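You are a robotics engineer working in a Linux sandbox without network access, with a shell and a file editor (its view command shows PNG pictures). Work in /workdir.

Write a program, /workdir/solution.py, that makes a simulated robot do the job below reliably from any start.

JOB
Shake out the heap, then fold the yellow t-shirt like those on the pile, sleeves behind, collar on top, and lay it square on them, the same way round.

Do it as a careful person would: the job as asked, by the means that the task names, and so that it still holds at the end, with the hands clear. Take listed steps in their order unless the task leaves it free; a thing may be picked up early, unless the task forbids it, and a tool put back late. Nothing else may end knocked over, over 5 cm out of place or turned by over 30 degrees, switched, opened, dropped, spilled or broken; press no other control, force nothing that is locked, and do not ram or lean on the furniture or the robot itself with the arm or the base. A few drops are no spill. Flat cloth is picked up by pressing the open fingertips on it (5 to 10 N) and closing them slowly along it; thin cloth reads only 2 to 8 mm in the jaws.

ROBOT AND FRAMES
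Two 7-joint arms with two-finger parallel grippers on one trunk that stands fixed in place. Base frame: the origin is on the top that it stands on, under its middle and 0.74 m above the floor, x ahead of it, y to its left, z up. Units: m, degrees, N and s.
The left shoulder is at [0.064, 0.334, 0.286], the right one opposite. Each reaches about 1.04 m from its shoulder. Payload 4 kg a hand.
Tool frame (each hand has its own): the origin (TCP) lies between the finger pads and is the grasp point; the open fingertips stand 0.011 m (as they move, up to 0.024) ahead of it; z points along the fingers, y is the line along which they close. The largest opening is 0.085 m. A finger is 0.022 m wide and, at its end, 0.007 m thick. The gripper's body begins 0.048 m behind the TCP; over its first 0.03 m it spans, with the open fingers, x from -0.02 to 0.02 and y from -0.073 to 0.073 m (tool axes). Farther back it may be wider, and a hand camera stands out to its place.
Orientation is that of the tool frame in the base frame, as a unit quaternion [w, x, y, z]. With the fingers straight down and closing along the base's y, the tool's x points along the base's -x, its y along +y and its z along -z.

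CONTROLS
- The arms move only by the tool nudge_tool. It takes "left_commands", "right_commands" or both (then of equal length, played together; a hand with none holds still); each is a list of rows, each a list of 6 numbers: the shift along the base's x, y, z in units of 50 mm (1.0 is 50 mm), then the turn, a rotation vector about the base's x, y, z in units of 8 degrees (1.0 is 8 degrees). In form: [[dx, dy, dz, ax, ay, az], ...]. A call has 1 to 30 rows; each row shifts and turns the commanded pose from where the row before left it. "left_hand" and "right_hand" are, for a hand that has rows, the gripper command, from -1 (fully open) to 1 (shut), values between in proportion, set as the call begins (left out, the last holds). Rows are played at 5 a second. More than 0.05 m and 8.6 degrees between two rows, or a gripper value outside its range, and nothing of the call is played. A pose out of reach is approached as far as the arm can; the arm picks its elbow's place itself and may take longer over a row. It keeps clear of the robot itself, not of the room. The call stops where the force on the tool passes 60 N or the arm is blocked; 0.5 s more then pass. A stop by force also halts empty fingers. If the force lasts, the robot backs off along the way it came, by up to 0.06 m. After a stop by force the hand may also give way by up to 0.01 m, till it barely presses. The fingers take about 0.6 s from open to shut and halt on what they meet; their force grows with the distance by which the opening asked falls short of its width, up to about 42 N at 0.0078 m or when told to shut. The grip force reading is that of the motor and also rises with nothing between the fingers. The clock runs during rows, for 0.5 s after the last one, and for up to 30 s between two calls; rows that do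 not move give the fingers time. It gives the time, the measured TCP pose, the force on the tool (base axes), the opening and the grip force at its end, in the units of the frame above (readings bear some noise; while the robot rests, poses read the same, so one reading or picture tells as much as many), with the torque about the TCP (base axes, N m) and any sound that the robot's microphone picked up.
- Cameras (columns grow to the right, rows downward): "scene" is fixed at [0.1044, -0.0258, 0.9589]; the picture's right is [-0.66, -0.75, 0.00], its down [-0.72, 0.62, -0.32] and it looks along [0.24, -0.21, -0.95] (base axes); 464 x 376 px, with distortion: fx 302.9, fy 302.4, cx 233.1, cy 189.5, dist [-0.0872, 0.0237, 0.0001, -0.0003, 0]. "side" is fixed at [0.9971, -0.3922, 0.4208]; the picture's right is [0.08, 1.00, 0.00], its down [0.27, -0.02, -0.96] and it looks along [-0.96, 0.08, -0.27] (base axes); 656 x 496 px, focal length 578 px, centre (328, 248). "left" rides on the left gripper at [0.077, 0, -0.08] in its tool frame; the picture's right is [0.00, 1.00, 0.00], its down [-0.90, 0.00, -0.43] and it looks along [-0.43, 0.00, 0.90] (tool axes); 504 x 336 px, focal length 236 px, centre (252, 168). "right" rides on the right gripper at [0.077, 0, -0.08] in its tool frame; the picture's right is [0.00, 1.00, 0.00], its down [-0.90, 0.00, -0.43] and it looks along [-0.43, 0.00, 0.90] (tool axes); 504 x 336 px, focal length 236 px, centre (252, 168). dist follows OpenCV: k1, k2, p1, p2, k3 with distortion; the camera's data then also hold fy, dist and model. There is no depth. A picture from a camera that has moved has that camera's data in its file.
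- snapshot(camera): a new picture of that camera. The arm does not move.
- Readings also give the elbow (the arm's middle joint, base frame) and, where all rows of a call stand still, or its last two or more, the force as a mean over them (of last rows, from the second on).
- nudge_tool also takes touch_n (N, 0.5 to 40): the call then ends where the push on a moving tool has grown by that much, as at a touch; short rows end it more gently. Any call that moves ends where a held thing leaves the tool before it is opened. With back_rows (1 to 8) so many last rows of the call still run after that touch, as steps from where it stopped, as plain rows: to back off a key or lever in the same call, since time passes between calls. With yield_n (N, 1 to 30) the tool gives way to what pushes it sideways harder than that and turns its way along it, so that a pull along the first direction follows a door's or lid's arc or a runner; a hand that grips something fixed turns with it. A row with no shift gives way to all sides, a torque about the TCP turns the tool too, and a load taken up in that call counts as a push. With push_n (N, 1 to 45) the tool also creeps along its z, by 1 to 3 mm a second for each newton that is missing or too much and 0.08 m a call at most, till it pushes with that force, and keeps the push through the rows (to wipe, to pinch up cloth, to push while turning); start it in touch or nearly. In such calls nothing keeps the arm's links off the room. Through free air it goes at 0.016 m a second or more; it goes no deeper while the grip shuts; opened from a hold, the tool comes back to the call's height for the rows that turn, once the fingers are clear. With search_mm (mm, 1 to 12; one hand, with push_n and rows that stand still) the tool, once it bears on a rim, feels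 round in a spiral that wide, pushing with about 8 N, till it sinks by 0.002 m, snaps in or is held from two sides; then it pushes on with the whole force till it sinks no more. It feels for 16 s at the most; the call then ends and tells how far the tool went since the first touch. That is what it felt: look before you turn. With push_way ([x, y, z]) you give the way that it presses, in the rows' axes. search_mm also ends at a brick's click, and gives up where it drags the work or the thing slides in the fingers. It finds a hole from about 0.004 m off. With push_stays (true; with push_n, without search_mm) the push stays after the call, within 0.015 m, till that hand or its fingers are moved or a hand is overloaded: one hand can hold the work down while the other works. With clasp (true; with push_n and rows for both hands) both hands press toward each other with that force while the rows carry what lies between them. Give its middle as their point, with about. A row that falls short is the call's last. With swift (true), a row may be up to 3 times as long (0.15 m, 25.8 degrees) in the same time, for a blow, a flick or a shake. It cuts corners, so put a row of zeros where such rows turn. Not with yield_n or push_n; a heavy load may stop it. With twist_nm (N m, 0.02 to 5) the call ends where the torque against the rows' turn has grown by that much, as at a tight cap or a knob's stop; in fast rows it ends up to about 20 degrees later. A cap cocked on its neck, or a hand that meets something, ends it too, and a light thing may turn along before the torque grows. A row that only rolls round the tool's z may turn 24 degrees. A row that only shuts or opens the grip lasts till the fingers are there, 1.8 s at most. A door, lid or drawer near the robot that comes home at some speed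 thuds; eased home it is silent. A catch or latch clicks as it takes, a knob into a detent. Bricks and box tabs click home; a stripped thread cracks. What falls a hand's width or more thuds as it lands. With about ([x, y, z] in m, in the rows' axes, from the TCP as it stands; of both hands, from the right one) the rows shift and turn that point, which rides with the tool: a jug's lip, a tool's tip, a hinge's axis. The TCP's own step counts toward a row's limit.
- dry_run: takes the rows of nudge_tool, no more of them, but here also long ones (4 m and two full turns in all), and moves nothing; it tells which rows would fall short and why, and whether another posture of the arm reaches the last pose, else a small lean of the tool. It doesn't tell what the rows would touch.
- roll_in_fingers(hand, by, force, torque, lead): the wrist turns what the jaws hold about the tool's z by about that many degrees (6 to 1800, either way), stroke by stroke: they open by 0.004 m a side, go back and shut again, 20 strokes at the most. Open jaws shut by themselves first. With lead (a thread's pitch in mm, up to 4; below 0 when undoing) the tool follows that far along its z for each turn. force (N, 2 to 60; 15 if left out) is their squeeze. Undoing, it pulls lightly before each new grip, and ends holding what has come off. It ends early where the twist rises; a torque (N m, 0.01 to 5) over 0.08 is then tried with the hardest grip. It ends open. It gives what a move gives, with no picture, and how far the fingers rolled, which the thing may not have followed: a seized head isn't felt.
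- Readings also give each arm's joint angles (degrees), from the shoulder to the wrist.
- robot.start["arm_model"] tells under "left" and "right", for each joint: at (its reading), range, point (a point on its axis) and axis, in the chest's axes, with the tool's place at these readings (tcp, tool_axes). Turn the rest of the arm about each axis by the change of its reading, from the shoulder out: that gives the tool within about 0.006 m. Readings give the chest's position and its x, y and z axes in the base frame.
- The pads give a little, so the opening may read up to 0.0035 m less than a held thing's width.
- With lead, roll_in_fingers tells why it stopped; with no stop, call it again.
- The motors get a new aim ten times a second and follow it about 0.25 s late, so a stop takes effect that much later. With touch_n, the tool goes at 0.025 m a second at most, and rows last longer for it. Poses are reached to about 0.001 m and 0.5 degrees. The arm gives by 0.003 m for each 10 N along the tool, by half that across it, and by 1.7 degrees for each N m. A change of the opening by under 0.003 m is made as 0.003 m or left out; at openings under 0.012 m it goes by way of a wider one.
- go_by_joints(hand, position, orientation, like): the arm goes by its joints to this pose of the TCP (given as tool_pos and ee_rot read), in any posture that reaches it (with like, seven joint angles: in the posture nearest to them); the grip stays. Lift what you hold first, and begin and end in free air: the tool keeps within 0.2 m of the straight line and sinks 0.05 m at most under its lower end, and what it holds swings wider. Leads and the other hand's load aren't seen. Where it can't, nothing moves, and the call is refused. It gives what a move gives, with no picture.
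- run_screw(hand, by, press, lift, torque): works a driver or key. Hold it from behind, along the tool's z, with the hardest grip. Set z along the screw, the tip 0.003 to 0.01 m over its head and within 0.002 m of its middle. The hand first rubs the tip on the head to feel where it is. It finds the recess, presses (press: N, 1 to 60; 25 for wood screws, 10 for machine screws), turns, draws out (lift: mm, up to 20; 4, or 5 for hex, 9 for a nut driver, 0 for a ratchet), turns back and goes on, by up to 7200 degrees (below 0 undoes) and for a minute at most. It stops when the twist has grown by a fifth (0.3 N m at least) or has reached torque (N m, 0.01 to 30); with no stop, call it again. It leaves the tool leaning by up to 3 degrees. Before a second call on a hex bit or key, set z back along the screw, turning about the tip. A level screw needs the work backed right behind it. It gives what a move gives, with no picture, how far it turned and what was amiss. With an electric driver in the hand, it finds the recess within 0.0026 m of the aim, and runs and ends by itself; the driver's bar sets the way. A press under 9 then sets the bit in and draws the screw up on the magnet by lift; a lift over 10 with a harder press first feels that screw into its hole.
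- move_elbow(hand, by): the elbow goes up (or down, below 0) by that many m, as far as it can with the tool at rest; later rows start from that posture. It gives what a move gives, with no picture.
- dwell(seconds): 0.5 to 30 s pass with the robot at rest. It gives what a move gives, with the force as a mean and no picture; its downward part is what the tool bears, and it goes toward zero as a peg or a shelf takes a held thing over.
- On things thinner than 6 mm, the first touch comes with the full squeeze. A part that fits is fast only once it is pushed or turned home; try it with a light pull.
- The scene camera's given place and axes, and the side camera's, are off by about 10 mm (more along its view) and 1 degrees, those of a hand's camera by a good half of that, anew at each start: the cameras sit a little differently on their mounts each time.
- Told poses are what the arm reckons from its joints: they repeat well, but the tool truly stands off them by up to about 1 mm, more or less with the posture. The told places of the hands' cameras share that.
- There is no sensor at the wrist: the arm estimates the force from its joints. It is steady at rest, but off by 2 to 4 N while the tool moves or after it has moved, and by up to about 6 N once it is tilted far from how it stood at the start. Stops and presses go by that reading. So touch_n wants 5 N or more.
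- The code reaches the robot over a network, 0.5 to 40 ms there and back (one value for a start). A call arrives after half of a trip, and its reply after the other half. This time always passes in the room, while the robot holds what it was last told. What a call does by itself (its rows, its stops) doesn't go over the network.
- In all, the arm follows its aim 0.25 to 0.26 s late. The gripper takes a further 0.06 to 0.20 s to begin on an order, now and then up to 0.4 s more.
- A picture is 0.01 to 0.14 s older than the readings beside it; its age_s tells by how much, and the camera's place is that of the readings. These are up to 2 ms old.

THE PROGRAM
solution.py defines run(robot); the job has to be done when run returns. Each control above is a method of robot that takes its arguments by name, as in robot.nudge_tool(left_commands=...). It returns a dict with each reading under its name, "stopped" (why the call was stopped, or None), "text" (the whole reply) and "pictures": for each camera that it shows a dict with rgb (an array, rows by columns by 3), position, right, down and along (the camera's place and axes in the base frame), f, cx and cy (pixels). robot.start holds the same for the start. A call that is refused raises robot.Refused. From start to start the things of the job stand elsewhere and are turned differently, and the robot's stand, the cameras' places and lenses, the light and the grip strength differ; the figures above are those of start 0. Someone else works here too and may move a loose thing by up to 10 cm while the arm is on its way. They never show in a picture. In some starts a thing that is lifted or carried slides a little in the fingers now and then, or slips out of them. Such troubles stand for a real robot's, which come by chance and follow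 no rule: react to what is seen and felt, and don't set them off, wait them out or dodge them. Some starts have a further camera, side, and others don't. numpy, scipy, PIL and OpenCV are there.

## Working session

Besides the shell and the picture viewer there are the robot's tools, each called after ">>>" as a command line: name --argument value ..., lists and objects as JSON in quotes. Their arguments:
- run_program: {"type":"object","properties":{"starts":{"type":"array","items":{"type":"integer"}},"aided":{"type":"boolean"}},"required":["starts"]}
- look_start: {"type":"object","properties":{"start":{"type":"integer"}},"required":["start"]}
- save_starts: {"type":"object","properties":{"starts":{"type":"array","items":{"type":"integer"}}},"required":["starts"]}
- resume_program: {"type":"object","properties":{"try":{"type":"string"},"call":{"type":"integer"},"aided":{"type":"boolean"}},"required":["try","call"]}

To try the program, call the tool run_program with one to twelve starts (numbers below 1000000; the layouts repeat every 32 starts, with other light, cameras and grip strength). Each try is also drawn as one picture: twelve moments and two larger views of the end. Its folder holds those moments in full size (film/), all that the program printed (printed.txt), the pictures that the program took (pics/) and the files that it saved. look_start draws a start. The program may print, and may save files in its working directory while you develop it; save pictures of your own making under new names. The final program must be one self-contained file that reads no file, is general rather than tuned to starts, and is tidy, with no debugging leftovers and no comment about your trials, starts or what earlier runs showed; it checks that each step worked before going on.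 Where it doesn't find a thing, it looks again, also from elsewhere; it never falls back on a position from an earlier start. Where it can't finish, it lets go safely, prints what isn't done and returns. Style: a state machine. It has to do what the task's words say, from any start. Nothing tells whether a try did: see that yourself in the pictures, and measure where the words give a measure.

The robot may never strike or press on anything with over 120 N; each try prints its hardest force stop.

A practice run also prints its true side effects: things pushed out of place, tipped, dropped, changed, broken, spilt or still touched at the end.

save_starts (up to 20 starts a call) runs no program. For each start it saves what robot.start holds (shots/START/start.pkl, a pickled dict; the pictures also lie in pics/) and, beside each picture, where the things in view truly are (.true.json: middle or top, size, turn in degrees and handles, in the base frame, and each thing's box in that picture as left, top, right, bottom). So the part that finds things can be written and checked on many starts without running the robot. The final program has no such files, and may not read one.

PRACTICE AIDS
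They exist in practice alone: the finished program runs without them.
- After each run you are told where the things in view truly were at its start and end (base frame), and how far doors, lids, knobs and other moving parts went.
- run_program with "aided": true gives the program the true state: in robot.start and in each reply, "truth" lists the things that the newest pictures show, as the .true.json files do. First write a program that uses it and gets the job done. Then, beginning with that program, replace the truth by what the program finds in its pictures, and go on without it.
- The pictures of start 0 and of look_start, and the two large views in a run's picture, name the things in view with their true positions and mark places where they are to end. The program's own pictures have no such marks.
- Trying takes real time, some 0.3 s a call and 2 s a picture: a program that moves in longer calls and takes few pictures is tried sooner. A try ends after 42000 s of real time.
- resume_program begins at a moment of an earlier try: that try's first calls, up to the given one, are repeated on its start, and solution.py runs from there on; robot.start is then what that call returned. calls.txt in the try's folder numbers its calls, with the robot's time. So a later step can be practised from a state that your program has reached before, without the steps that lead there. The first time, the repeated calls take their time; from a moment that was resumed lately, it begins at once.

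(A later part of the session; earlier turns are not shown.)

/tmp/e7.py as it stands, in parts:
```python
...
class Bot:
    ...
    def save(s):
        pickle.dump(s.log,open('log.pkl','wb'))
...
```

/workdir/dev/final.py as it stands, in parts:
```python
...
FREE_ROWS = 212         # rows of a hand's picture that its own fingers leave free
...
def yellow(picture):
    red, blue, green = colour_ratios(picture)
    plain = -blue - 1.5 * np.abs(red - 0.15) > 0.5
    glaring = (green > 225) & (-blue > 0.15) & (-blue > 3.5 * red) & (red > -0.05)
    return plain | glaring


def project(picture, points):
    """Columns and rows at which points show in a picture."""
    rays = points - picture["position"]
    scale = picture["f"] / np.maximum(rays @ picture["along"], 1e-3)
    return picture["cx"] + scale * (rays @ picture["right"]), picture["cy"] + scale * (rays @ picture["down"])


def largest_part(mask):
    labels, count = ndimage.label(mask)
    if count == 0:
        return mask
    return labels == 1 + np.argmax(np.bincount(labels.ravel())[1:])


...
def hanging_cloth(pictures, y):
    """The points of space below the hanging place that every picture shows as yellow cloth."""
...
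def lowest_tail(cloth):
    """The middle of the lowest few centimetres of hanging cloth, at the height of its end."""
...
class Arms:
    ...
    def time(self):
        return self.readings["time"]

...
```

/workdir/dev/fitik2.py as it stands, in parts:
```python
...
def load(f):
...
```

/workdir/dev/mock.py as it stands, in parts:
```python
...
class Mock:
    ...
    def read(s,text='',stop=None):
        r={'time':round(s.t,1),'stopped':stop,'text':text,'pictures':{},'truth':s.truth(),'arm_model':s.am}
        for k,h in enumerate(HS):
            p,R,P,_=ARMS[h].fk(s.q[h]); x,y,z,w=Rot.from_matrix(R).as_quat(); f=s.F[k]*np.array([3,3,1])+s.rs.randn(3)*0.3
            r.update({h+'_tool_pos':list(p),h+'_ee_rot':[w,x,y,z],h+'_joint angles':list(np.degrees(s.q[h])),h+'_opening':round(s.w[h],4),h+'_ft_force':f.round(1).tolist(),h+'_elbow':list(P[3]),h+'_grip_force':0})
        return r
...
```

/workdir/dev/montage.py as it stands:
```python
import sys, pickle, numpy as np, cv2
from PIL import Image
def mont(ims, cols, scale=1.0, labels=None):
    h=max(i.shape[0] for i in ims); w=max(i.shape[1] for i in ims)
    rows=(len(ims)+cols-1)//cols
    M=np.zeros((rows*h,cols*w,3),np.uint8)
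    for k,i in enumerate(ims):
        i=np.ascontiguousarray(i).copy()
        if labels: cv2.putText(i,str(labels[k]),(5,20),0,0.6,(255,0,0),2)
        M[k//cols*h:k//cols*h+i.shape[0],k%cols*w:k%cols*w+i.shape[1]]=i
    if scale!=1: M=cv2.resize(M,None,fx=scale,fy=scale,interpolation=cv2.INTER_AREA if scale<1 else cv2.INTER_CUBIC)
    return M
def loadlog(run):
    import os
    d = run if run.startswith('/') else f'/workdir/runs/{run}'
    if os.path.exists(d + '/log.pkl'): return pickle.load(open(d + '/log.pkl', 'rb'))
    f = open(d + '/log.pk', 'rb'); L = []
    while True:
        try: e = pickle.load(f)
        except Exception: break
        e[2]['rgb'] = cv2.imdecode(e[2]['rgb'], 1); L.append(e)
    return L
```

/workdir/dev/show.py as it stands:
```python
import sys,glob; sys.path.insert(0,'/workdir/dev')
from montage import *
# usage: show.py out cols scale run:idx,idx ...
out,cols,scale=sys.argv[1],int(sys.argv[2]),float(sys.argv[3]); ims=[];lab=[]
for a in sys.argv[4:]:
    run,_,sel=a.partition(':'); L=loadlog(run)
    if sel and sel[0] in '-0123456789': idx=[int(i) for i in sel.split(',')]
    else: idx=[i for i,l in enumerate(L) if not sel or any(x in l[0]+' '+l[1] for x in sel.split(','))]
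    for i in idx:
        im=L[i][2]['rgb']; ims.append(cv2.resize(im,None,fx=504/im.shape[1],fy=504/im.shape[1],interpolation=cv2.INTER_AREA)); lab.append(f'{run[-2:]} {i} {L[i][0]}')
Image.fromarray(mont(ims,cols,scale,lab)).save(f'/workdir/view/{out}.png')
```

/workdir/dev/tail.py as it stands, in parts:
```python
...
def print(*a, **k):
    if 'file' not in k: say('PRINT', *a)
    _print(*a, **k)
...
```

View /workdir/view/a.png

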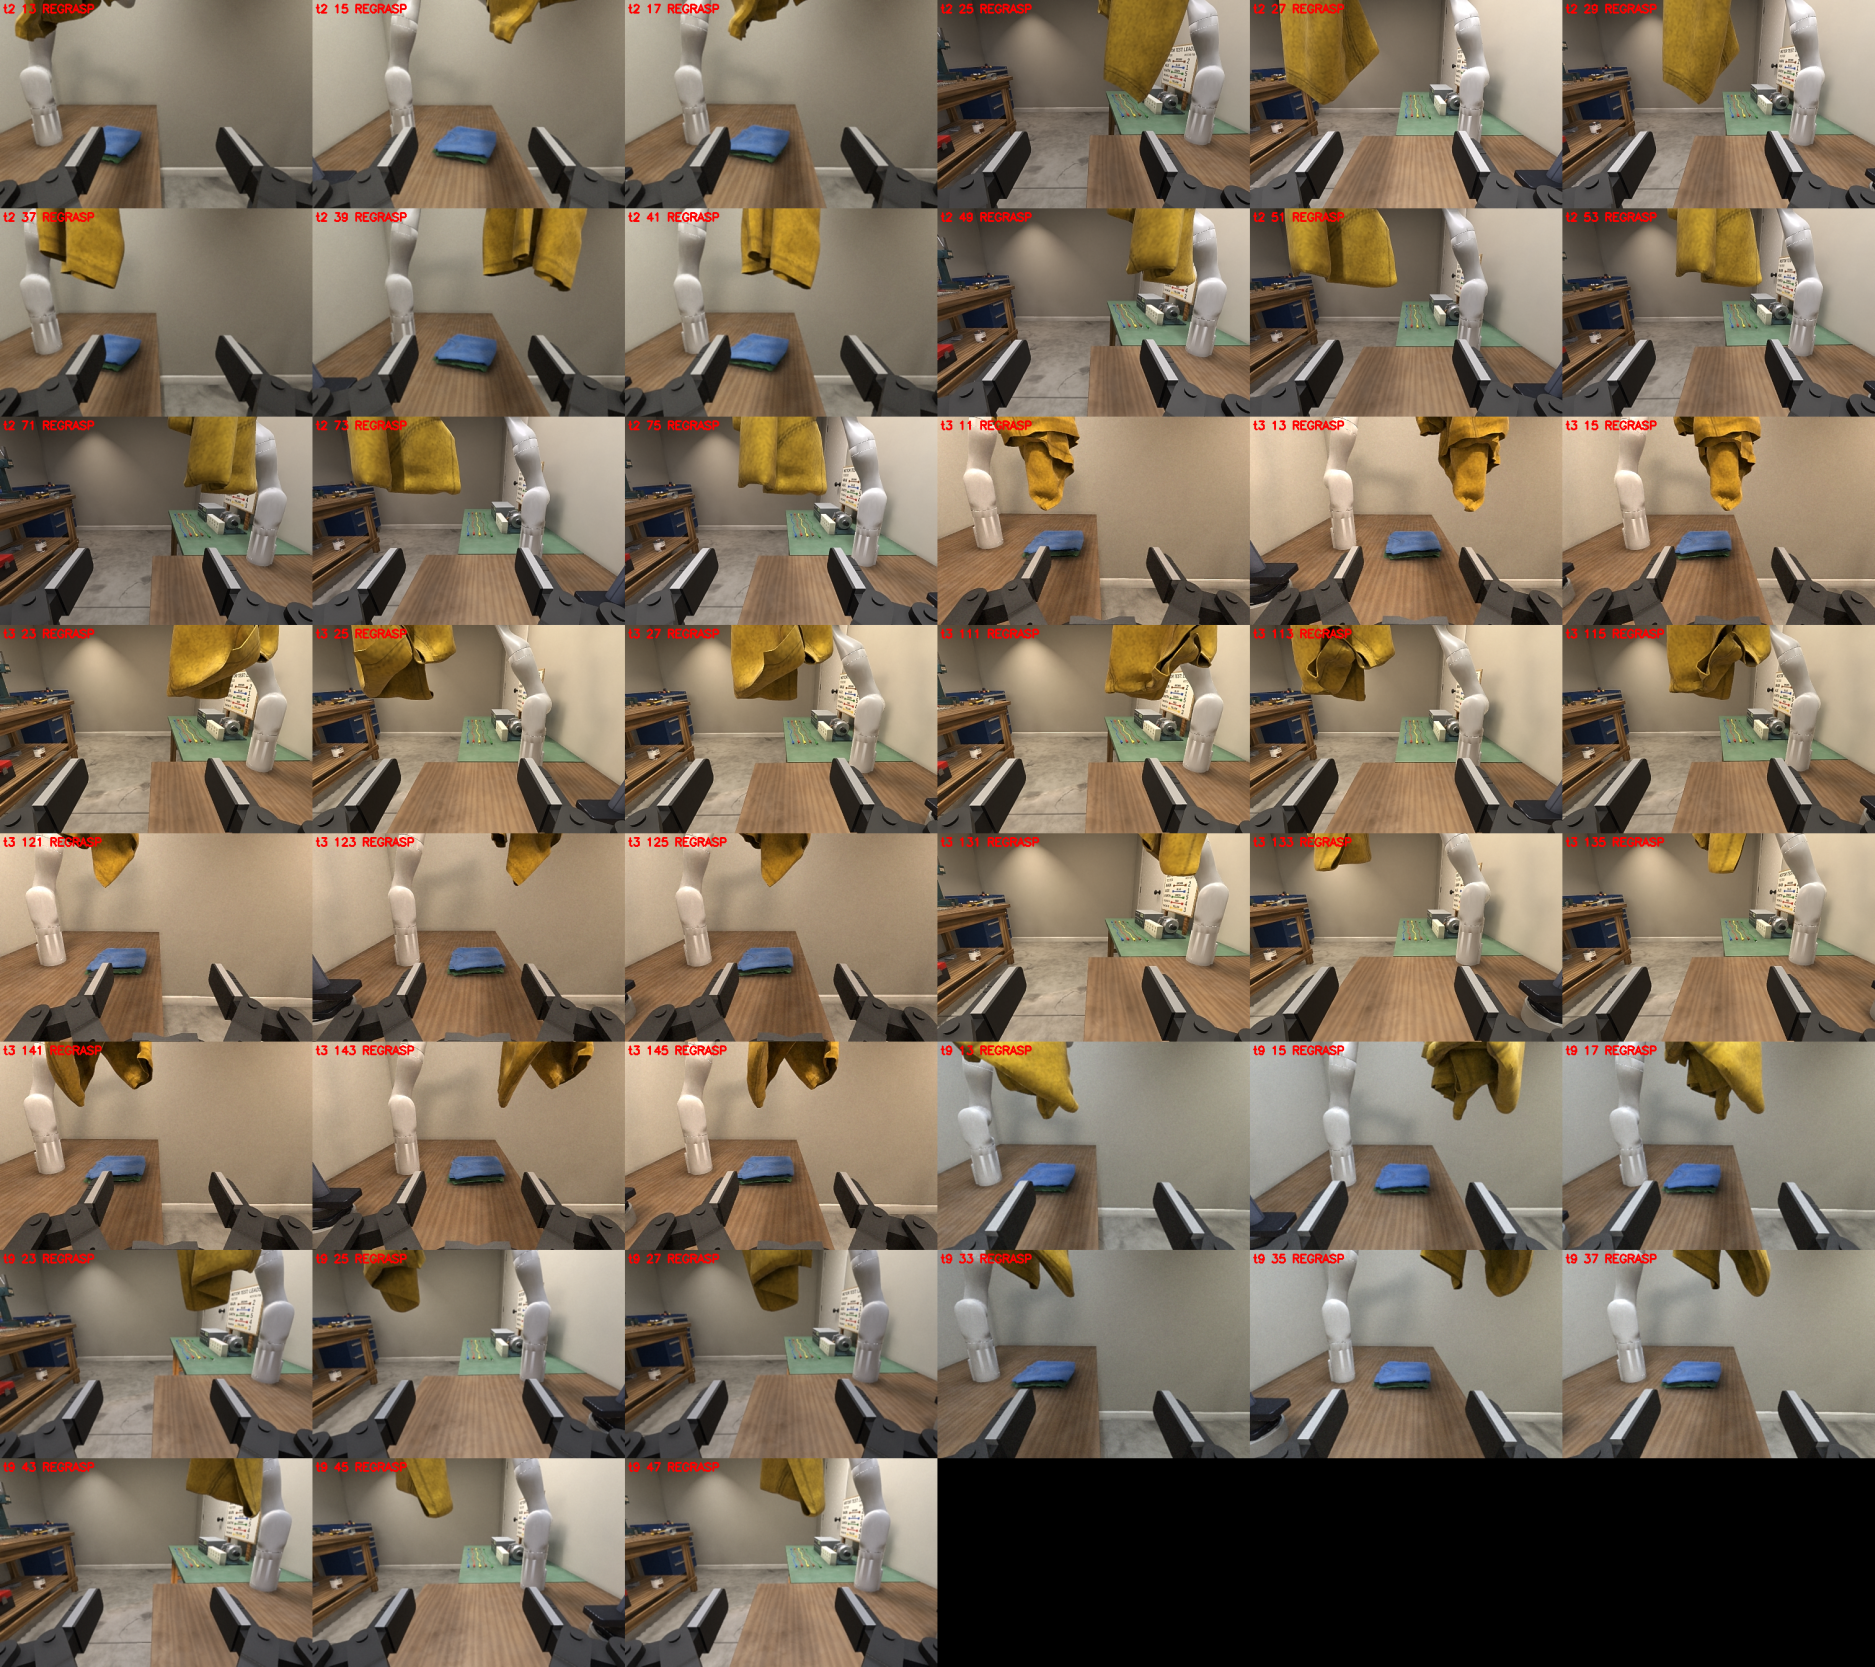

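```bash
cd /workdir; python3 dev/show.py a 3 1.0 010_start9:55,57,66,69,70,81,90,99,111 010_start3:153,155,161; awk '/STATE LAY_OUT/,/STATE STACK/' runs/010_start9/log.txt | grep -vE "snap|truth|pile" | cut -c1-150 | awk '/nudge|joints|elbow|dwell/{printf "\n%s", $0; next} /^      [lr] /{printf " | %s %s%s%s %s", $1,$2,$3,$4,$8; next} {printf "\n%s",$0}' | sed 's/stop None//; s/real [0-9]*//' | grep -v body_frame
```

```text
STATE LAY_OUT t 89.0 face_up False span 0.45031187250023275 grabs 4
92 LAY_OUT nudge 4  t 91.6   | l [0.54,0.075,0.47] 0.0032 | r [0.539,-0.375,0.471] 0.0024
94 LAY_OUT nudge 14  t 95.2   | l [0.215,0.075,0.06] 0.0032 | r [0.214,-0.376,0.03] 0.0024
96 LAY_OUT nudge 1 right_hand=0.29 t 96.1   | l [0.215,0.075,0.06] 0.0032 | r [0.215,-0.376,0.03] 0.0304
98 LAY_OUT nudge 8 right_hand=-1 t 100.3   | l [0.216,0.075,0.06] 0.0032 | r [0.38,-0.129,0.444] 0.0848
   > fit (np.float64(0.0188), '[0.224, -0.156] 0.0', 'print', 0)
   > fit (np.float64(0.0194), '[0.214, -0.103] -18.0', 'print', 0)
   > fit (np.float64(0.007), '[0.17, -0.167] -12.0', 'print', 0)
STATE TAKE_TIPS t 100.3 face_up False span 0.45031187250023275 grabs 4
   > corner (array([ 0.473, -0.328]), 'near', array([ 0.483, -0.324]), -40)
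101 TAKE_TIPS nudge 6 right_hand=0.11 t 103.9   | l [0.215,0.075,0.06] 0.0032 | r [0.463,-0.32,0.081] 0.0384
   > corner (array([ 0.466, -0.32 ]), 'near', array([ 0.473, -0.328]), -40)
104 TAKE_TIPS nudge 3  t 105.0   | l [0.215,0.075,0.06] 0.0032 | r [0.456,-0.312,0.004] 0.0384
106 TAKE_TIPS nudge 3 push_n=7 t 106.2   | l [0.215,0.075,0.06] 0.0032 | r [0.456,-0.312,0.0] 0.0387
108 TAKE_TIPS nudge 1 push_n=7 right_hand=1 t 107.5   | l [0.215,0.074,0.06] 0.0032 | r [0.456,-0.311,0.002] 0.0029
110 TAKE_TIPS nudge 7  t 109.7   | l [0.54,0.077,0.469] 0.0032 | r [0.54,-0.378,0.467] 0.0029
STATE LAY_OUT t 109.7 face_up False span 0.45382355980426403 grabs 4
112 LAY_OUT nudge 4  t 111.6   | l [0.539,0.077,0.47] 0.0032 | r [0.54,-0.378,0.467] 0.0024
114 LAY_OUT nudge 14  t 115.1   | l [0.215,0.077,0.059] 0.0032 | r [0.214,-0.376,0.03] 0.0024
116 LAY_OUT nudge 1 right_hand=0.29 t 116.0   | l [0.216,0.077,0.059] 0.0032 | r [0.215,-0.376,0.03] 0.0304
118 LAY_OUT nudge 8 right_hand=-1 t 120.1   | l [0.216,0.077,0.059] 0.0032 | r [0.38,-0.131,0.445] 0.0851
   > fit (np.float64(0.0052), '[0.159, -0.143] 4.0', 'print', 0)
   > fit (np.float64(0.013), '[0.235, -0.132] 18.0', 'print', 0)
   > fit (np.float64(0.0108), '[0.248, -0.123] -16.0', 'print', 0)
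STATE TAKE_HEM t 120.1 face_up False span 0.45382355980426403 grabs 4
121 TAKE_HEM nudge 1 left_hand=0.29 t 121.7   | l [0.216,0.077,0.059] 0.0304 | r [0.38,-0.131,0.445] 0.0851
   > corner (array([0.527, 0.061]), 'near', array([0.531, 0.058]), 49)
   > corner (array([ 0.556, -0.299]), 'near', array([ 0.555, -0.291]), -41)
123 TAKE_HEM nudge 7 left_hand=0.11 right_hand=0.11 t 124.0   | l [0.519,0.051,0.079] 0.0384 | r [0.532,-0.29,0.079] 0.0376
   > corner (array([0.519, 0.06 ]), 'near', array([0.527, 0.061]), 49)
   > corner (array([ 0.55 , -0.292]), 'near', array([ 0.556, -0.299]), -41)
127 TAKE_HEM nudge 3  t 126.1   | l [0.511,0.05,0.003] 0.0384 | r [0.532,-0.282,0.004] 0.0376
129 TAKE_HEM nudge 3 push_n=7 t 127.2   | l [0.512,0.038,0.0] 0.0387 | r [0.532,-0.272,0.0] 0.0384
131 TAKE_HEM nudge 1 push_n=7 left_hand=1 right_hand=1 t 132.7   | l [0.512,0.035,0.002] 0.0032 | r [0.532,-0.269,0.002] 0.0032
133 TAKE_HEM nudge 8  t 135.0   | l [0.515,0.014,0.496] 0.0032 | r [0.483,-0.293,0.497] 0.0029
135 TAKE_HEM nudge 4  t 137.3   | l [0.515,0.015,0.495] 0.0032 | r [0.484,-0.293,0.496] 0.0029
STATE DRAPE t 137.3 face_up False span 0.306 grabs 4
137 DRAPE nudge 16  t 141.3   | l [0.176,0.051,0.018] 0.0032 | r [0.144,-0.248,0.018] 0.0029
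139 DRAPE nudge 1 left_hand=0.44 right_hand=0.44 t 143.1   | l [0.175,0.05,0.019] 0.0243 | r [0.144,-0.248,0.018] 0.0237
141 DRAPE nudge 4  t 144.5   | l [0.148,0.083,0.1] 0.0243 | r [0.111,-0.273,0.1] 0.0237
143 DRAPE nudge 9 left_hand=-1 right_hand=-1 t 150.0   | l [0.312,0.341,0.337] 0.0851 | r [0.381,-0.13,0.445] 0.0851
   > rectangle ('[0.331, 0.343] 0.0', array([0.198, 0.226]))
   > cuff [0.267 0.356]
   > cuff [0.227 0.383]
STATE FOLD_LEFT t 150.0 face_up False span 0.306 grabs 4
   > cuff [0.267 0.356]
147 FOLD_LEFT nudge 7 left_hand=0.15 right_hand=0.15 t 153.6   | l [0.184,0.076,0.069] 0.0355 | r [0.522,0.112,0.071] 0.036
149 FOLD_LEFT nudge 2  t 155.3   | l [0.184,0.076,0.006] 0.0355 | r [0.522,0.112,0.003] 0.0355
151 FOLD_LEFT nudge 3 push_n=7 t 156.4   | l [0.184,0.074,0.003] 0.0365 | r [0.523,0.112,0.001] 0.0365
153 FOLD_LEFT nudge 1 push_n=7 left_hand=1 right_hand=1 t 157.6   | l [0.184,0.073,0.005] 0.0019 | r [0.523,0.113,0.002] 0.0029
155 FOLD_LEFT nudge 10  t 160.3   | l [0.161,-0.058,0.014] 0.0019 | r [0.469,-0.204,0.013] 0.0029
157 FOLD_LEFT nudge 1 left_hand=0.44 right_hand=0.44 t 162.2   | l [0.16,-0.059,0.015] 0.024 | r [0.469,-0.203,0.013] 0.024
159 FOLD_LEFT nudge 4  t 164.2   | l [0.158,-0.089,0.12] 0.024 | r [0.467,-0.234,0.12] 0.024
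161 FOLD_LEFT nudge 7 left_hand=-1 right_hand=-1 t 167.2   | l [0.311,0.344,0.336] 0.0851 | r [0.38,-0.13,0.445] 0.0851
163 FOLD_LEFT joints 0  t 170.2   | l [0.31,0.343,0.336] 0.0851 | r [0.38,-0.13,0.445] 0.0851
STATE FOLD_RIGHT t 170.2 face_up False span 0.306 grabs 4
   > cuff [0.182 0.39 ]
165 FOLD_RIGHT nudge 9 left_hand=0.15 right_hand=0.15 t 173.4   | l [0.128,-0.255,0.07] 0.0355 | r [0.475,-0.365,0.07] 0.0355
167 FOLD_RIGHT nudge 2  t 175.1   | l [0.125,-0.255,0.008] 0.036 | r [0.475,-0.366,0.004] 0.036
169 FOLD_RIGHT nudge 3 push_n=7 t 176.2   | l [0.125,-0.256,0.006] 0.0365 | r [0.475,-0.366,0.003] 0.036
171 FOLD_RIGHT nudge 1 push_n=7 left_hand=1 right_hand=1 t 177.4   | l [0.123,-0.255,0.007] 0.0019 | r [0.476,-0.366,0.004] 0.0019
173 FOLD_RIGHT nudge 8  t 180.5   | l [0.149,-0.121,0.012] 0.0019 | r [0.514,-0.14,0.014] 0.0019
175 FOLD_RIGHT nudge 1 left_hand=0.44 right_hand=0.44 t 181.7   | l [0.149,-0.121,0.013] 0.024 | r [0.514,-0.14,0.015] 0.0237
177 FOLD_RIGHT nudge 4  t 183.7   | l [0.156,-0.092,0.12] 0.024 | r [0.521,-0.108,0.119] 0.024
179 FOLD_RIGHT nudge 7 left_hand=-1 right_hand=-1 t 187.0   | l [0.311,0.343,0.336] 0.0851 | r [0.381,-0.13,0.446] 0.0851
STATE FOLD_HALF t 187.0 face_up False span 0.306 grabs 4
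182 FOLD_HALF nudge 9 left_hand=0.059 right_hand=0.059 t 191.4   | l [0.143,-0.027,0.07] 0.04 | r [0.117,-0.165,0.07] 0.0397
184 FOLD_HALF nudge 2  t 193.1   | l [0.143,-0.028,0.006] 0.04 | r [0.117,-0.164,0.005] 0.0397
186 FOLD_HALF nudge 3 push_n=7 t 194.2   | l [0.142,-0.029,0.005] 0.0403 | r [0.117,-0.164,0.003] 0.0403
188 FOLD_HALF nudge 1 push_n=7 left_hand=1 right_hand=1 t 195.4   | l [0.143,-0.03,0.006] 0.0029 | r [0.117,-0.165,0.005] 0.0032
190 FOLD_HALF nudge 11  t 198.3   | l [0.374,-0.064,0.131] 0.0029 | r [0.347,-0.211,0.133] 0.0032
   > collar_frame [0.539, -0.151] -10.4
194 FOLD_HALF nudge 5  t 200.0   | l [0.519,-0.073,0.035] 0.0029 | r [0.494,-0.218,0.035] 0.0032
196 FOLD_HALF nudge 1 left_hand=0.44 right_hand=0.44 t 201.2   | l [0.519,-0.072,0.034] 0.0237 | r [0.493,-0.217,0.034] 0.0243
198 FOLD_HALF nudge 4  t 202.5   | l [0.556,-0.078,0.129] 0.0237 | r [0.53,-0.226,0.13] 0.0243
200 FOLD_HALF nudge 7 left_hand=-1 right_hand=-1 t 205.6   | l [0.311,0.34,0.338] 0.0851 | r [0.4,-0.129,0.332] 0.0851
STATE STACK t 205.6 face_up False span 0.306 grabs 4
```

View /workdir/view/a.png

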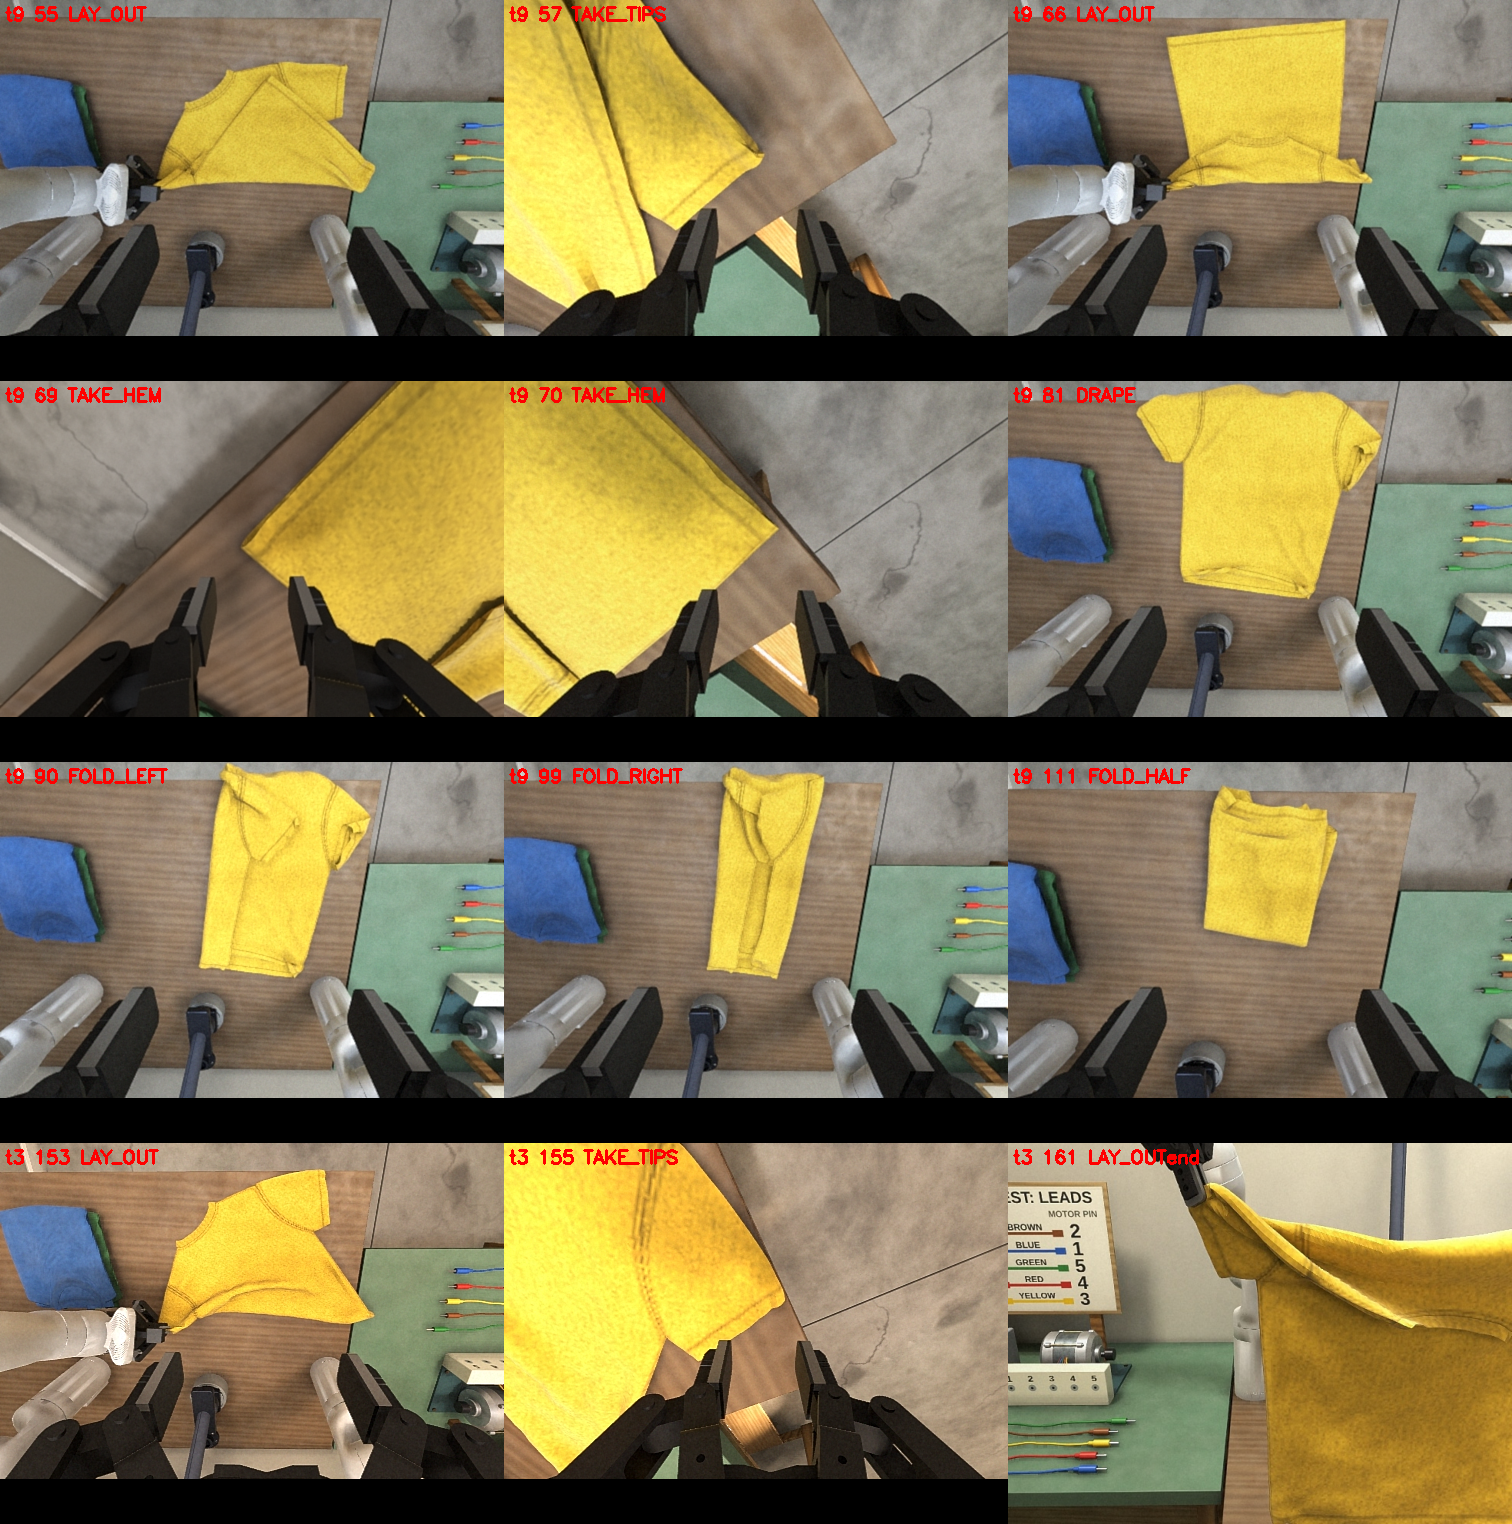

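```bash
cd /workdir; cat > dev/ts.py <<'E'
import sys,re,time; sys.path.insert(0,'/workdir/dev')
from montage import *
import final as F
from final import *
def cases():
    for run in ['010_start0','010_start2','010_start3','010_start9']:
        L=loadlog(run)
        for n,blk in enumerate(open(f'/workdir/runs/{run}/log.txt').read().split('STATE REGRASP')[1:]):
            blk=blk.split('STATE')[0]; m=re.search(r'lowest_tail (.*)',blk)
            if not m or (run[-1]=='0' and n>1) or (run[-1]=='3' and 2<n<9): continue
            idx=[int(i) for i in re.findall(r'snap (?:left|right)  idx (\d+)',blk[:m.start()])][-3:]
            tr=[t for t in L[idx[-1]][3] if 'yellow t' in t['name']][0]
            yield run[-1]+':%d'%idx[-1],[L[i][2] for i in idx],np.array(tr['own_corners']+[tr['neck']])
C=list(cases()); pickle.dump(C,open('/workdir/dev/tails.pkl','wb')); print(len(C))
E
python3 dev/ts.py; cat > dev/ts2.py <<'E'
import sys,re,time; sys.path.insert(0,'/workdir/dev')
from montage import *
from final import *
C=pickle.load(open('/workdir/dev/tails.pkl','rb'))
def cloth_mask(picture):
    mask = np.zeros(picture['rgb'].shape[:2],bool)
    mask[:FREE_ROWS]=ndimage.binary_fill_holes(largest_part(ndimage.binary_opening(yellow(picture)[:FREE_ROWS])))
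    return mask
def texture(picture):
    grey=np.log(picture['rgb'][...,:2].mean(axis=2,dtype=np.float32)+8)
    m=cloth_mask(picture)
    return np.where(m,cv2.GaussianBlur(grey,(0,0),0.7),np.median(grey[m])+0.3).astype(np.float32)
def sweep(ref,others,W=9):
    mask=cloth_mask(ref); rows,cols=np.nonzero(mask)
    r,c=np.mgrid[max(rows.max()-70,0):rows.max()+6, max(cols.min()-5,0):min(cols.max()+6,504)]
    rays=ref['along']+((c-ref['cx'])[...,None]*np.array(ref['right'])+(r-ref['cy'])[...,None]*np.array(ref['down']))/ref['f']
    box=lambda a: cv2.blur(a,(W,W))
    a=texture(ref)[r,c]; ma=box(a); va=box(a*a)-ma*ma
    tex=[texture(o) for o in others]
    depths=1/np.linspace(1/0.1,1/0.42,150); S=[]
    for d in depths:
        P=ref['position']+d*rays; s=[]
        for o,t in zip(others,tex):
            b=cv2.remap(t,*(x.astype(np.float32) for x in project(o,P)),cv2.INTER_LINEAR,borderMode=cv2.BORDER_REPLICATE)
            mb=box(b); s.append((box(a*b)-ma*mb)/np.sqrt(np.maximum(va*(box(b*b)-mb*mb),0)+1e-8))
        S.append(cv2.GaussianBlur(np.mean(s,axis=0),(0,0),2))
    S=np.array(S); P=ref['position']+depths[S.argmax(0)][...,None]*rays
    return P,S.max(0),mask[r,c],(r,c)
ims=[];lab=[]
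for name,pics,tr in C:
    t=time.time(); P,s,m,(r,c)=sweep(pics[2],pics[:2]); t=time.time()-t
    im=pics[2]['rgb'][:170,90:414].copy(); full=pics[2]['rgb'].copy()
    col=cv2.applyColorMap(np.clip((P[...,1]+0.14)/0.28*255,0,255).astype(np.uint8),cv2.COLORMAP_JET)
    ok=m&(s>0.45); full[r[ok],c[ok]]=col[ok]
    ims.append(np.vstack([im,full[:170,90:414]])); lab.append(name)
    Q=P[ok]; low=Q[Q[:,2]<np.percentile(Q[:,2],1)+0.01]
    print(name,'%.2fs'%t,'frac %.2f'%(ok.sum()/m.sum()),np.median(low,axis=0).round(3),low.std(0).round(3),'truth',tr[tr[:,2].argmin()])
Image.fromarray(mont(ims,6,1,lab)).save('/workdir/view/a.png')
E
python3 dev/ts2.py
```

```text
19
0:17 0.15s frac 0.87 [ 0.446 -0.046  0.354] [0.026 0.017 0.003] truth [0.398 0.06  0.343]
0:28 0.13s frac 0.90 [ 0.448 -0.039  0.354] [0.027 0.014 0.003] truth [0.4   0.058 0.343]
2:17 0.11s frac 0.75 [ 0.387 -0.094  0.401] [0.003 0.004 0.003] truth [ 0.387 -0.086  0.384]
2:29 0.14s frac 0.91 [0.471 0.06  0.314] [0.007 0.006 0.004] truth [0.507 0.052 0.332]
2:41 0.14s frac 0.84 [ 0.469 -0.07   0.35 ] [0.009 0.006 0.004] truth [ 0.477 -0.067  0.334]
2:53 0.16s frac 0.78 [0.403 0.03  0.361] [0.027 0.016 0.004] truth [ 0.367 -0.002  0.346]
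2:64 0.15s frac 0.78 [0.409 0.034 0.361] [0.022 0.018 0.004] truth [ 0.377 -0.003  0.345]
2:75 0.16s frac 0.85 [0.409 0.023 0.365] [0.029 0.025 0.003] truth [ 0.368 -0.007  0.347]
3:15 0.15s frac 0.91 [ 0.457 -0.023  0.26 ] [0.009 0.006 0.003] truth [ 0.452 -0.02   0.257]
3:27 0.16s frac 0.65 [ 0.448 -0.008  0.363] [0.024 0.01  0.003] truth [ 0.411 -0.023  0.349]
3:38 0.16s frac 0.73 [0.451 0.006 0.366] [0.03  0.016 0.003] truth [ 0.421 -0.017  0.348]
3:115 0.16s frac 0.75 [0.44  0.005 0.364] [0.021 0.01  0.004] truth [ 0.424 -0.015  0.347]
3:125 0.12s frac 0.57 [0.423 0.027 0.337] [0.004 0.034 0.003] truth [0.412 0.007 0.323]
3:135 0.10s frac 0.62 [0.434 0.093 0.338] [0.008 0.011 0.003] truth [0.428 0.08  0.324]
3:145 0.15s frac 0.66 [ 0.404 -0.03   0.325] [0.007 0.007 0.004] truth [ 0.392 -0.017  0.3  ]
9:17 0.15s frac 0.68 [0.443 0.023 0.343] [0.005 0.002 0.004] truth [0.448 0.036 0.329]
9:27 0.12s frac 0.76 [0.45  0.017 0.315] [0.014 0.024 0.003] truth [0.456 0.004 0.302]
9:37 0.09s frac 0.57 [ 0.498 -0.007  0.34 ] [0.006 0.01  0.003] truth [0.511 0.019 0.327]
9:47 0.12s frac 0.85 [0.397 0.047 0.319] [0.008 0.008 0.003] truth [0.389 0.037 0.306]
```

View /workdir/view/a.png

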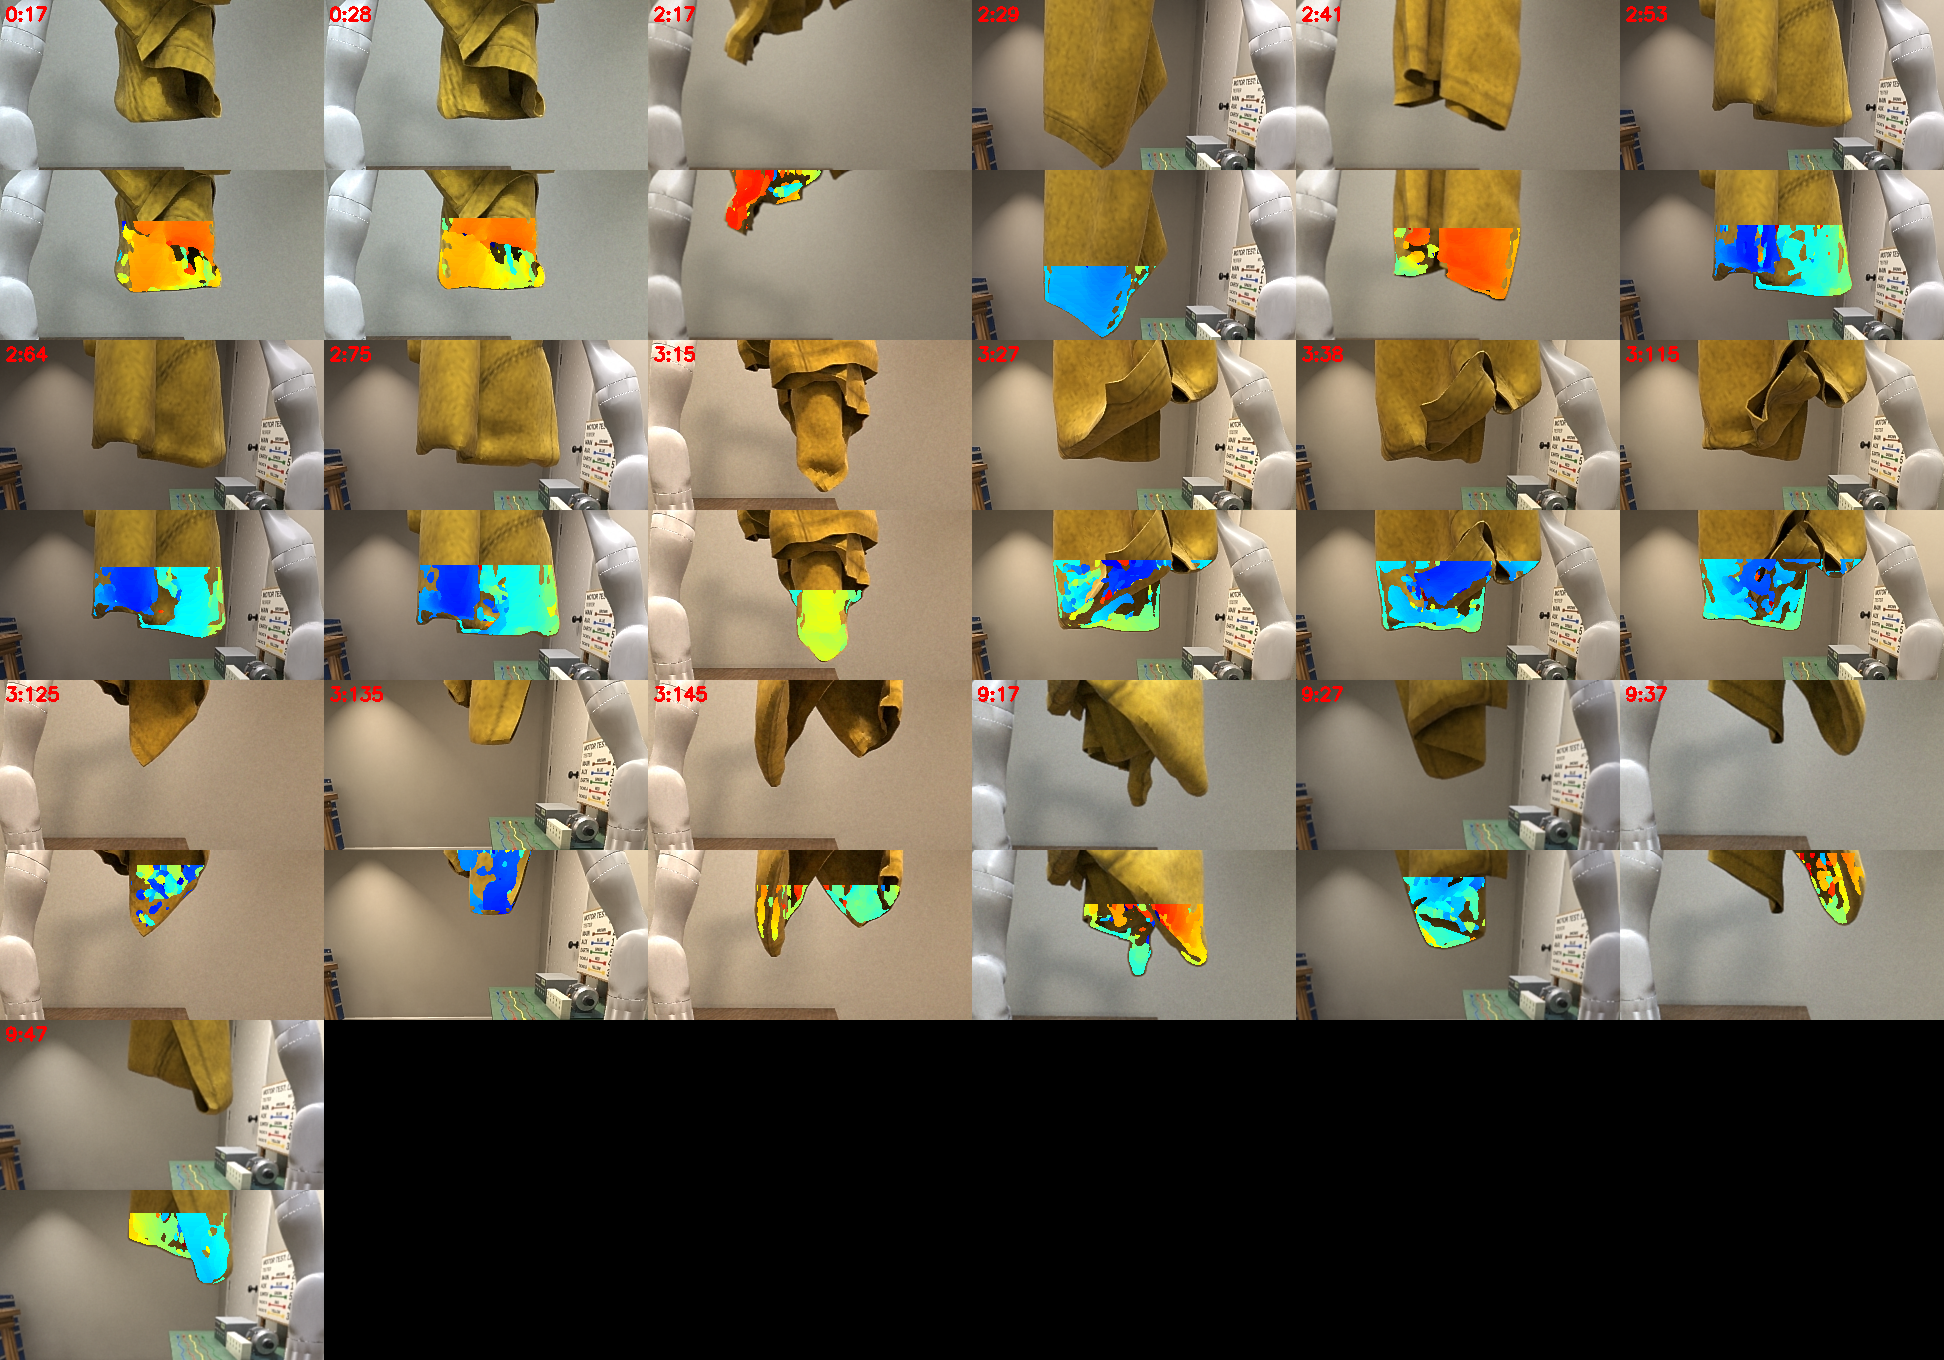

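```bash
cd /workdir; cat > dev/ts2.py <<'E'
import sys,re,time; sys.path.insert(0,'/workdir/dev')
from montage import *
from final import *
C=pickle.load(open('/workdir/dev/tails.pkl','rb'))
def hanging_mask(picture):
    mask = ndimage.binary_opening(yellow(picture))
    mask[FREE_ROWS:] = False
    return ndimage.binary_fill_holes(largest_part(mask))
def shading(picture, mask):
    shade = cv2.GaussianBlur(np.log(picture["rgb"][..., :2].mean(axis=2, dtype=np.float32) + 8), (0, 0), 0.7)
    return np.where(mask, shade - np.median(shade[mask]), np.float32(0.5))
def sweep(pictures,W=9,SG=6):
    masks=[hanging_mask(p) for p in pictures]; shades=[shading(p,m) for p,m in zip(pictures,masks)]
    ref=pictures[0]; rows,cols=np.nonzero(masks[0])
    r,c=np.mgrid[max(rows.max()-60,0):rows.max()+6, max(cols.min()-5,0):min(cols.max()+6,504)]
    rays=ref['along']+((c-ref['cx'])[...,None]*np.array(ref['right'])+(r-ref['cy'])[...,None]*np.array(ref['down']))/ref['f']
    box=lambda a: cv2.blur(a,(W,W))
    a=shades[0][r,c]; m=masks[0][r,c]; mf=m.astype(np.float32)
    depths=1/np.linspace(1/0.1,1/0.4,120); S=[]
    for d in depths:
        P=ref['position']+d*rays; s=0
        for o,t in zip(pictures[1:],shades[1:]):
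            b=cv2.remap(t,*(x.astype(np.float32) for x in project(o,P)),cv2.INTER_LINEAR,borderMode=cv2.BORDER_REPLICATE)
            s=s+(box(a*b)-box(a)*box(b))/np.sqrt(np.abs((box(a*a)-box(a)**2)*(box(b*b)-box(b)**2))+1e-8)-K*np.minimum(np.abs(a-b),0.3)
        S.append(cv2.GaussianBlur(s*mf,(0,0),SG))
    S=np.array(S)/2/np.maximum(cv2.GaussianBlur(mf,(0,0),SG),1e-3); P=ref['position']+depths[S.argmax(0)][...,None]*rays
    return P,S.max(0),m,(r,c)
K=float(sys.argv[1]); SG=float(sys.argv[2])
def tail(cloth):
    bottom = np.partition(cloth[:, 2], 10)[10]
    end = cloth[cloth[:, 2] <= bottom + 0.005]
    end = end[np.argmin(np.linalg.norm(end - np.median(end, axis=0), axis=1))]
    t = cloth[(cloth[:, 2] < bottom + 0.03) & (np.linalg.norm(cloth[:, :2] - end[:2], axis=1) < 0.035)]
    return np.r_[np.median(t[:, :2],axis=0), bottom],len(t)
ims=[];lab=[]
for name,pics,tr in C:
    t=time.time(); P,s,m,(r,c)=sweep([pics[2],pics[0],pics[1]],SG=SG); t=time.time()-t
    full=pics[2]['rgb'].copy()
    col=cv2.applyColorMap(np.clip((P[...,1]+0.14)/0.28*255,0,255).astype(np.uint8),cv2.COLORMAP_JET)
    ok=m&(s>-1); full[r[ok],c[ok]]=col[ok]
    T,n=tail(P[ok]); u,v=project(pics[2],T[None]); cv2.circle(full,(int(u[0]),int(v[0])),4,(255,0,255),2)
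    ims.append(full[:180,90:414]); lab.append(name)
    print(name,'%.2fs'%t,'score %.2f'%np.median(s[m]),T.round(3),n,'truth',tr[tr[:,2].argmin()],'hull',lowest_tail(hanging_cloth(pics,0)).round(3))
Image.fromarray(mont(ims,5,1,lab)).save('/workdir/view/a.png')
E
python3 dev/ts2.py 2 6
```

```text
0:17 0.19s score 0.32 [ 0.439 -0.057  0.349] 2393 truth [0.398 0.06  0.343] hull [0.447 0.088 0.338]
0:28 0.12s score 0.37 [ 0.454 -0.038  0.348] 2137 truth [0.4   0.058 0.343] hull [0.444 0.107 0.334]
2:17 0.11s score 0.00 [ 0.394 -0.093  0.394] 1406 truth [ 0.387 -0.086  0.384] hull [ 0.39  -0.08   0.394]
2:29 0.14s score 0.48 [0.472 0.061 0.307] 1246 truth [0.507 0.052 0.332] hull [0.473 0.012 0.306]
2:41 0.12s score 0.33 [ 0.464 -0.077  0.343] 1660 truth [ 0.477 -0.067  0.334] hull [ 0.468 -0.059  0.342]
2:53 0.16s score 0.33 [0.397 0.025 0.354] 1507 truth [ 0.367 -0.002  0.346] hull [ 0.383 -0.1    0.346]
2:64 0.14s score 0.32 [0.409 0.034 0.354] 1409 truth [ 0.377 -0.003  0.345] hull [ 0.394 -0.092  0.346]
2:75 0.19s score 0.41 [0.403 0.028 0.358] 1482 truth [ 0.368 -0.007  0.347] hull [ 0.389 -0.124  0.342]
3:15 0.17s score 0.56 [ 0.456 -0.018  0.254] 1052 truth [ 0.452 -0.02   0.257] hull [ 0.458 -0.004  0.25 ]
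3:27 0.19s score -0.04 [ 0.441 -0.004  0.357] 1256 truth [ 0.411 -0.023  0.349] hull [ 0.459 -0.099  0.35 ]
3:38 0.19s score 0.20 [0.426 0.015 0.361] 654 truth [ 0.421 -0.017  0.348] hull [ 0.477 -0.118  0.35 ]
3:115 0.15s score 0.13 [0.432 0.012 0.359] 775 truth [ 0.424 -0.015  0.347] hull [ 0.447 -0.043  0.354]
3:125 0.11s score 0.21 [0.419 0.095 0.327] 597 truth [0.412 0.007 0.323] hull [0.437 0.025 0.334]
3:135 0.10s score 0.02 [0.433 0.088 0.332] 1876 truth [0.428 0.08  0.324] hull [0.435 0.08  0.334]
3:145 0.14s score 0.09 [ 0.401 -0.025  0.303] 556 truth [ 0.392 -0.017  0.3  ] hull [ 0.403 -0.004  0.302]
9:17 0.14s score -0.09 [0.443 0.015 0.337] 451 truth [0.448 0.036 0.329] hull [0.445 0.033 0.334]
9:27 0.12s score 0.21 [0.454 0.019 0.308] 1208 truth [0.456 0.004 0.302] hull [ 0.462 -0.02   0.31 ]
9:37 0.10s score -0.02 [ 0.495 -0.007  0.332] 865 truth [0.511 0.019 0.327] hull [ 0.494 -0.02   0.334]
9:47 0.11s score 0.17 [0.398 0.045 0.313] 1201 truth [0.389 0.037 0.306] hull [0.39  0.027 0.314]
```

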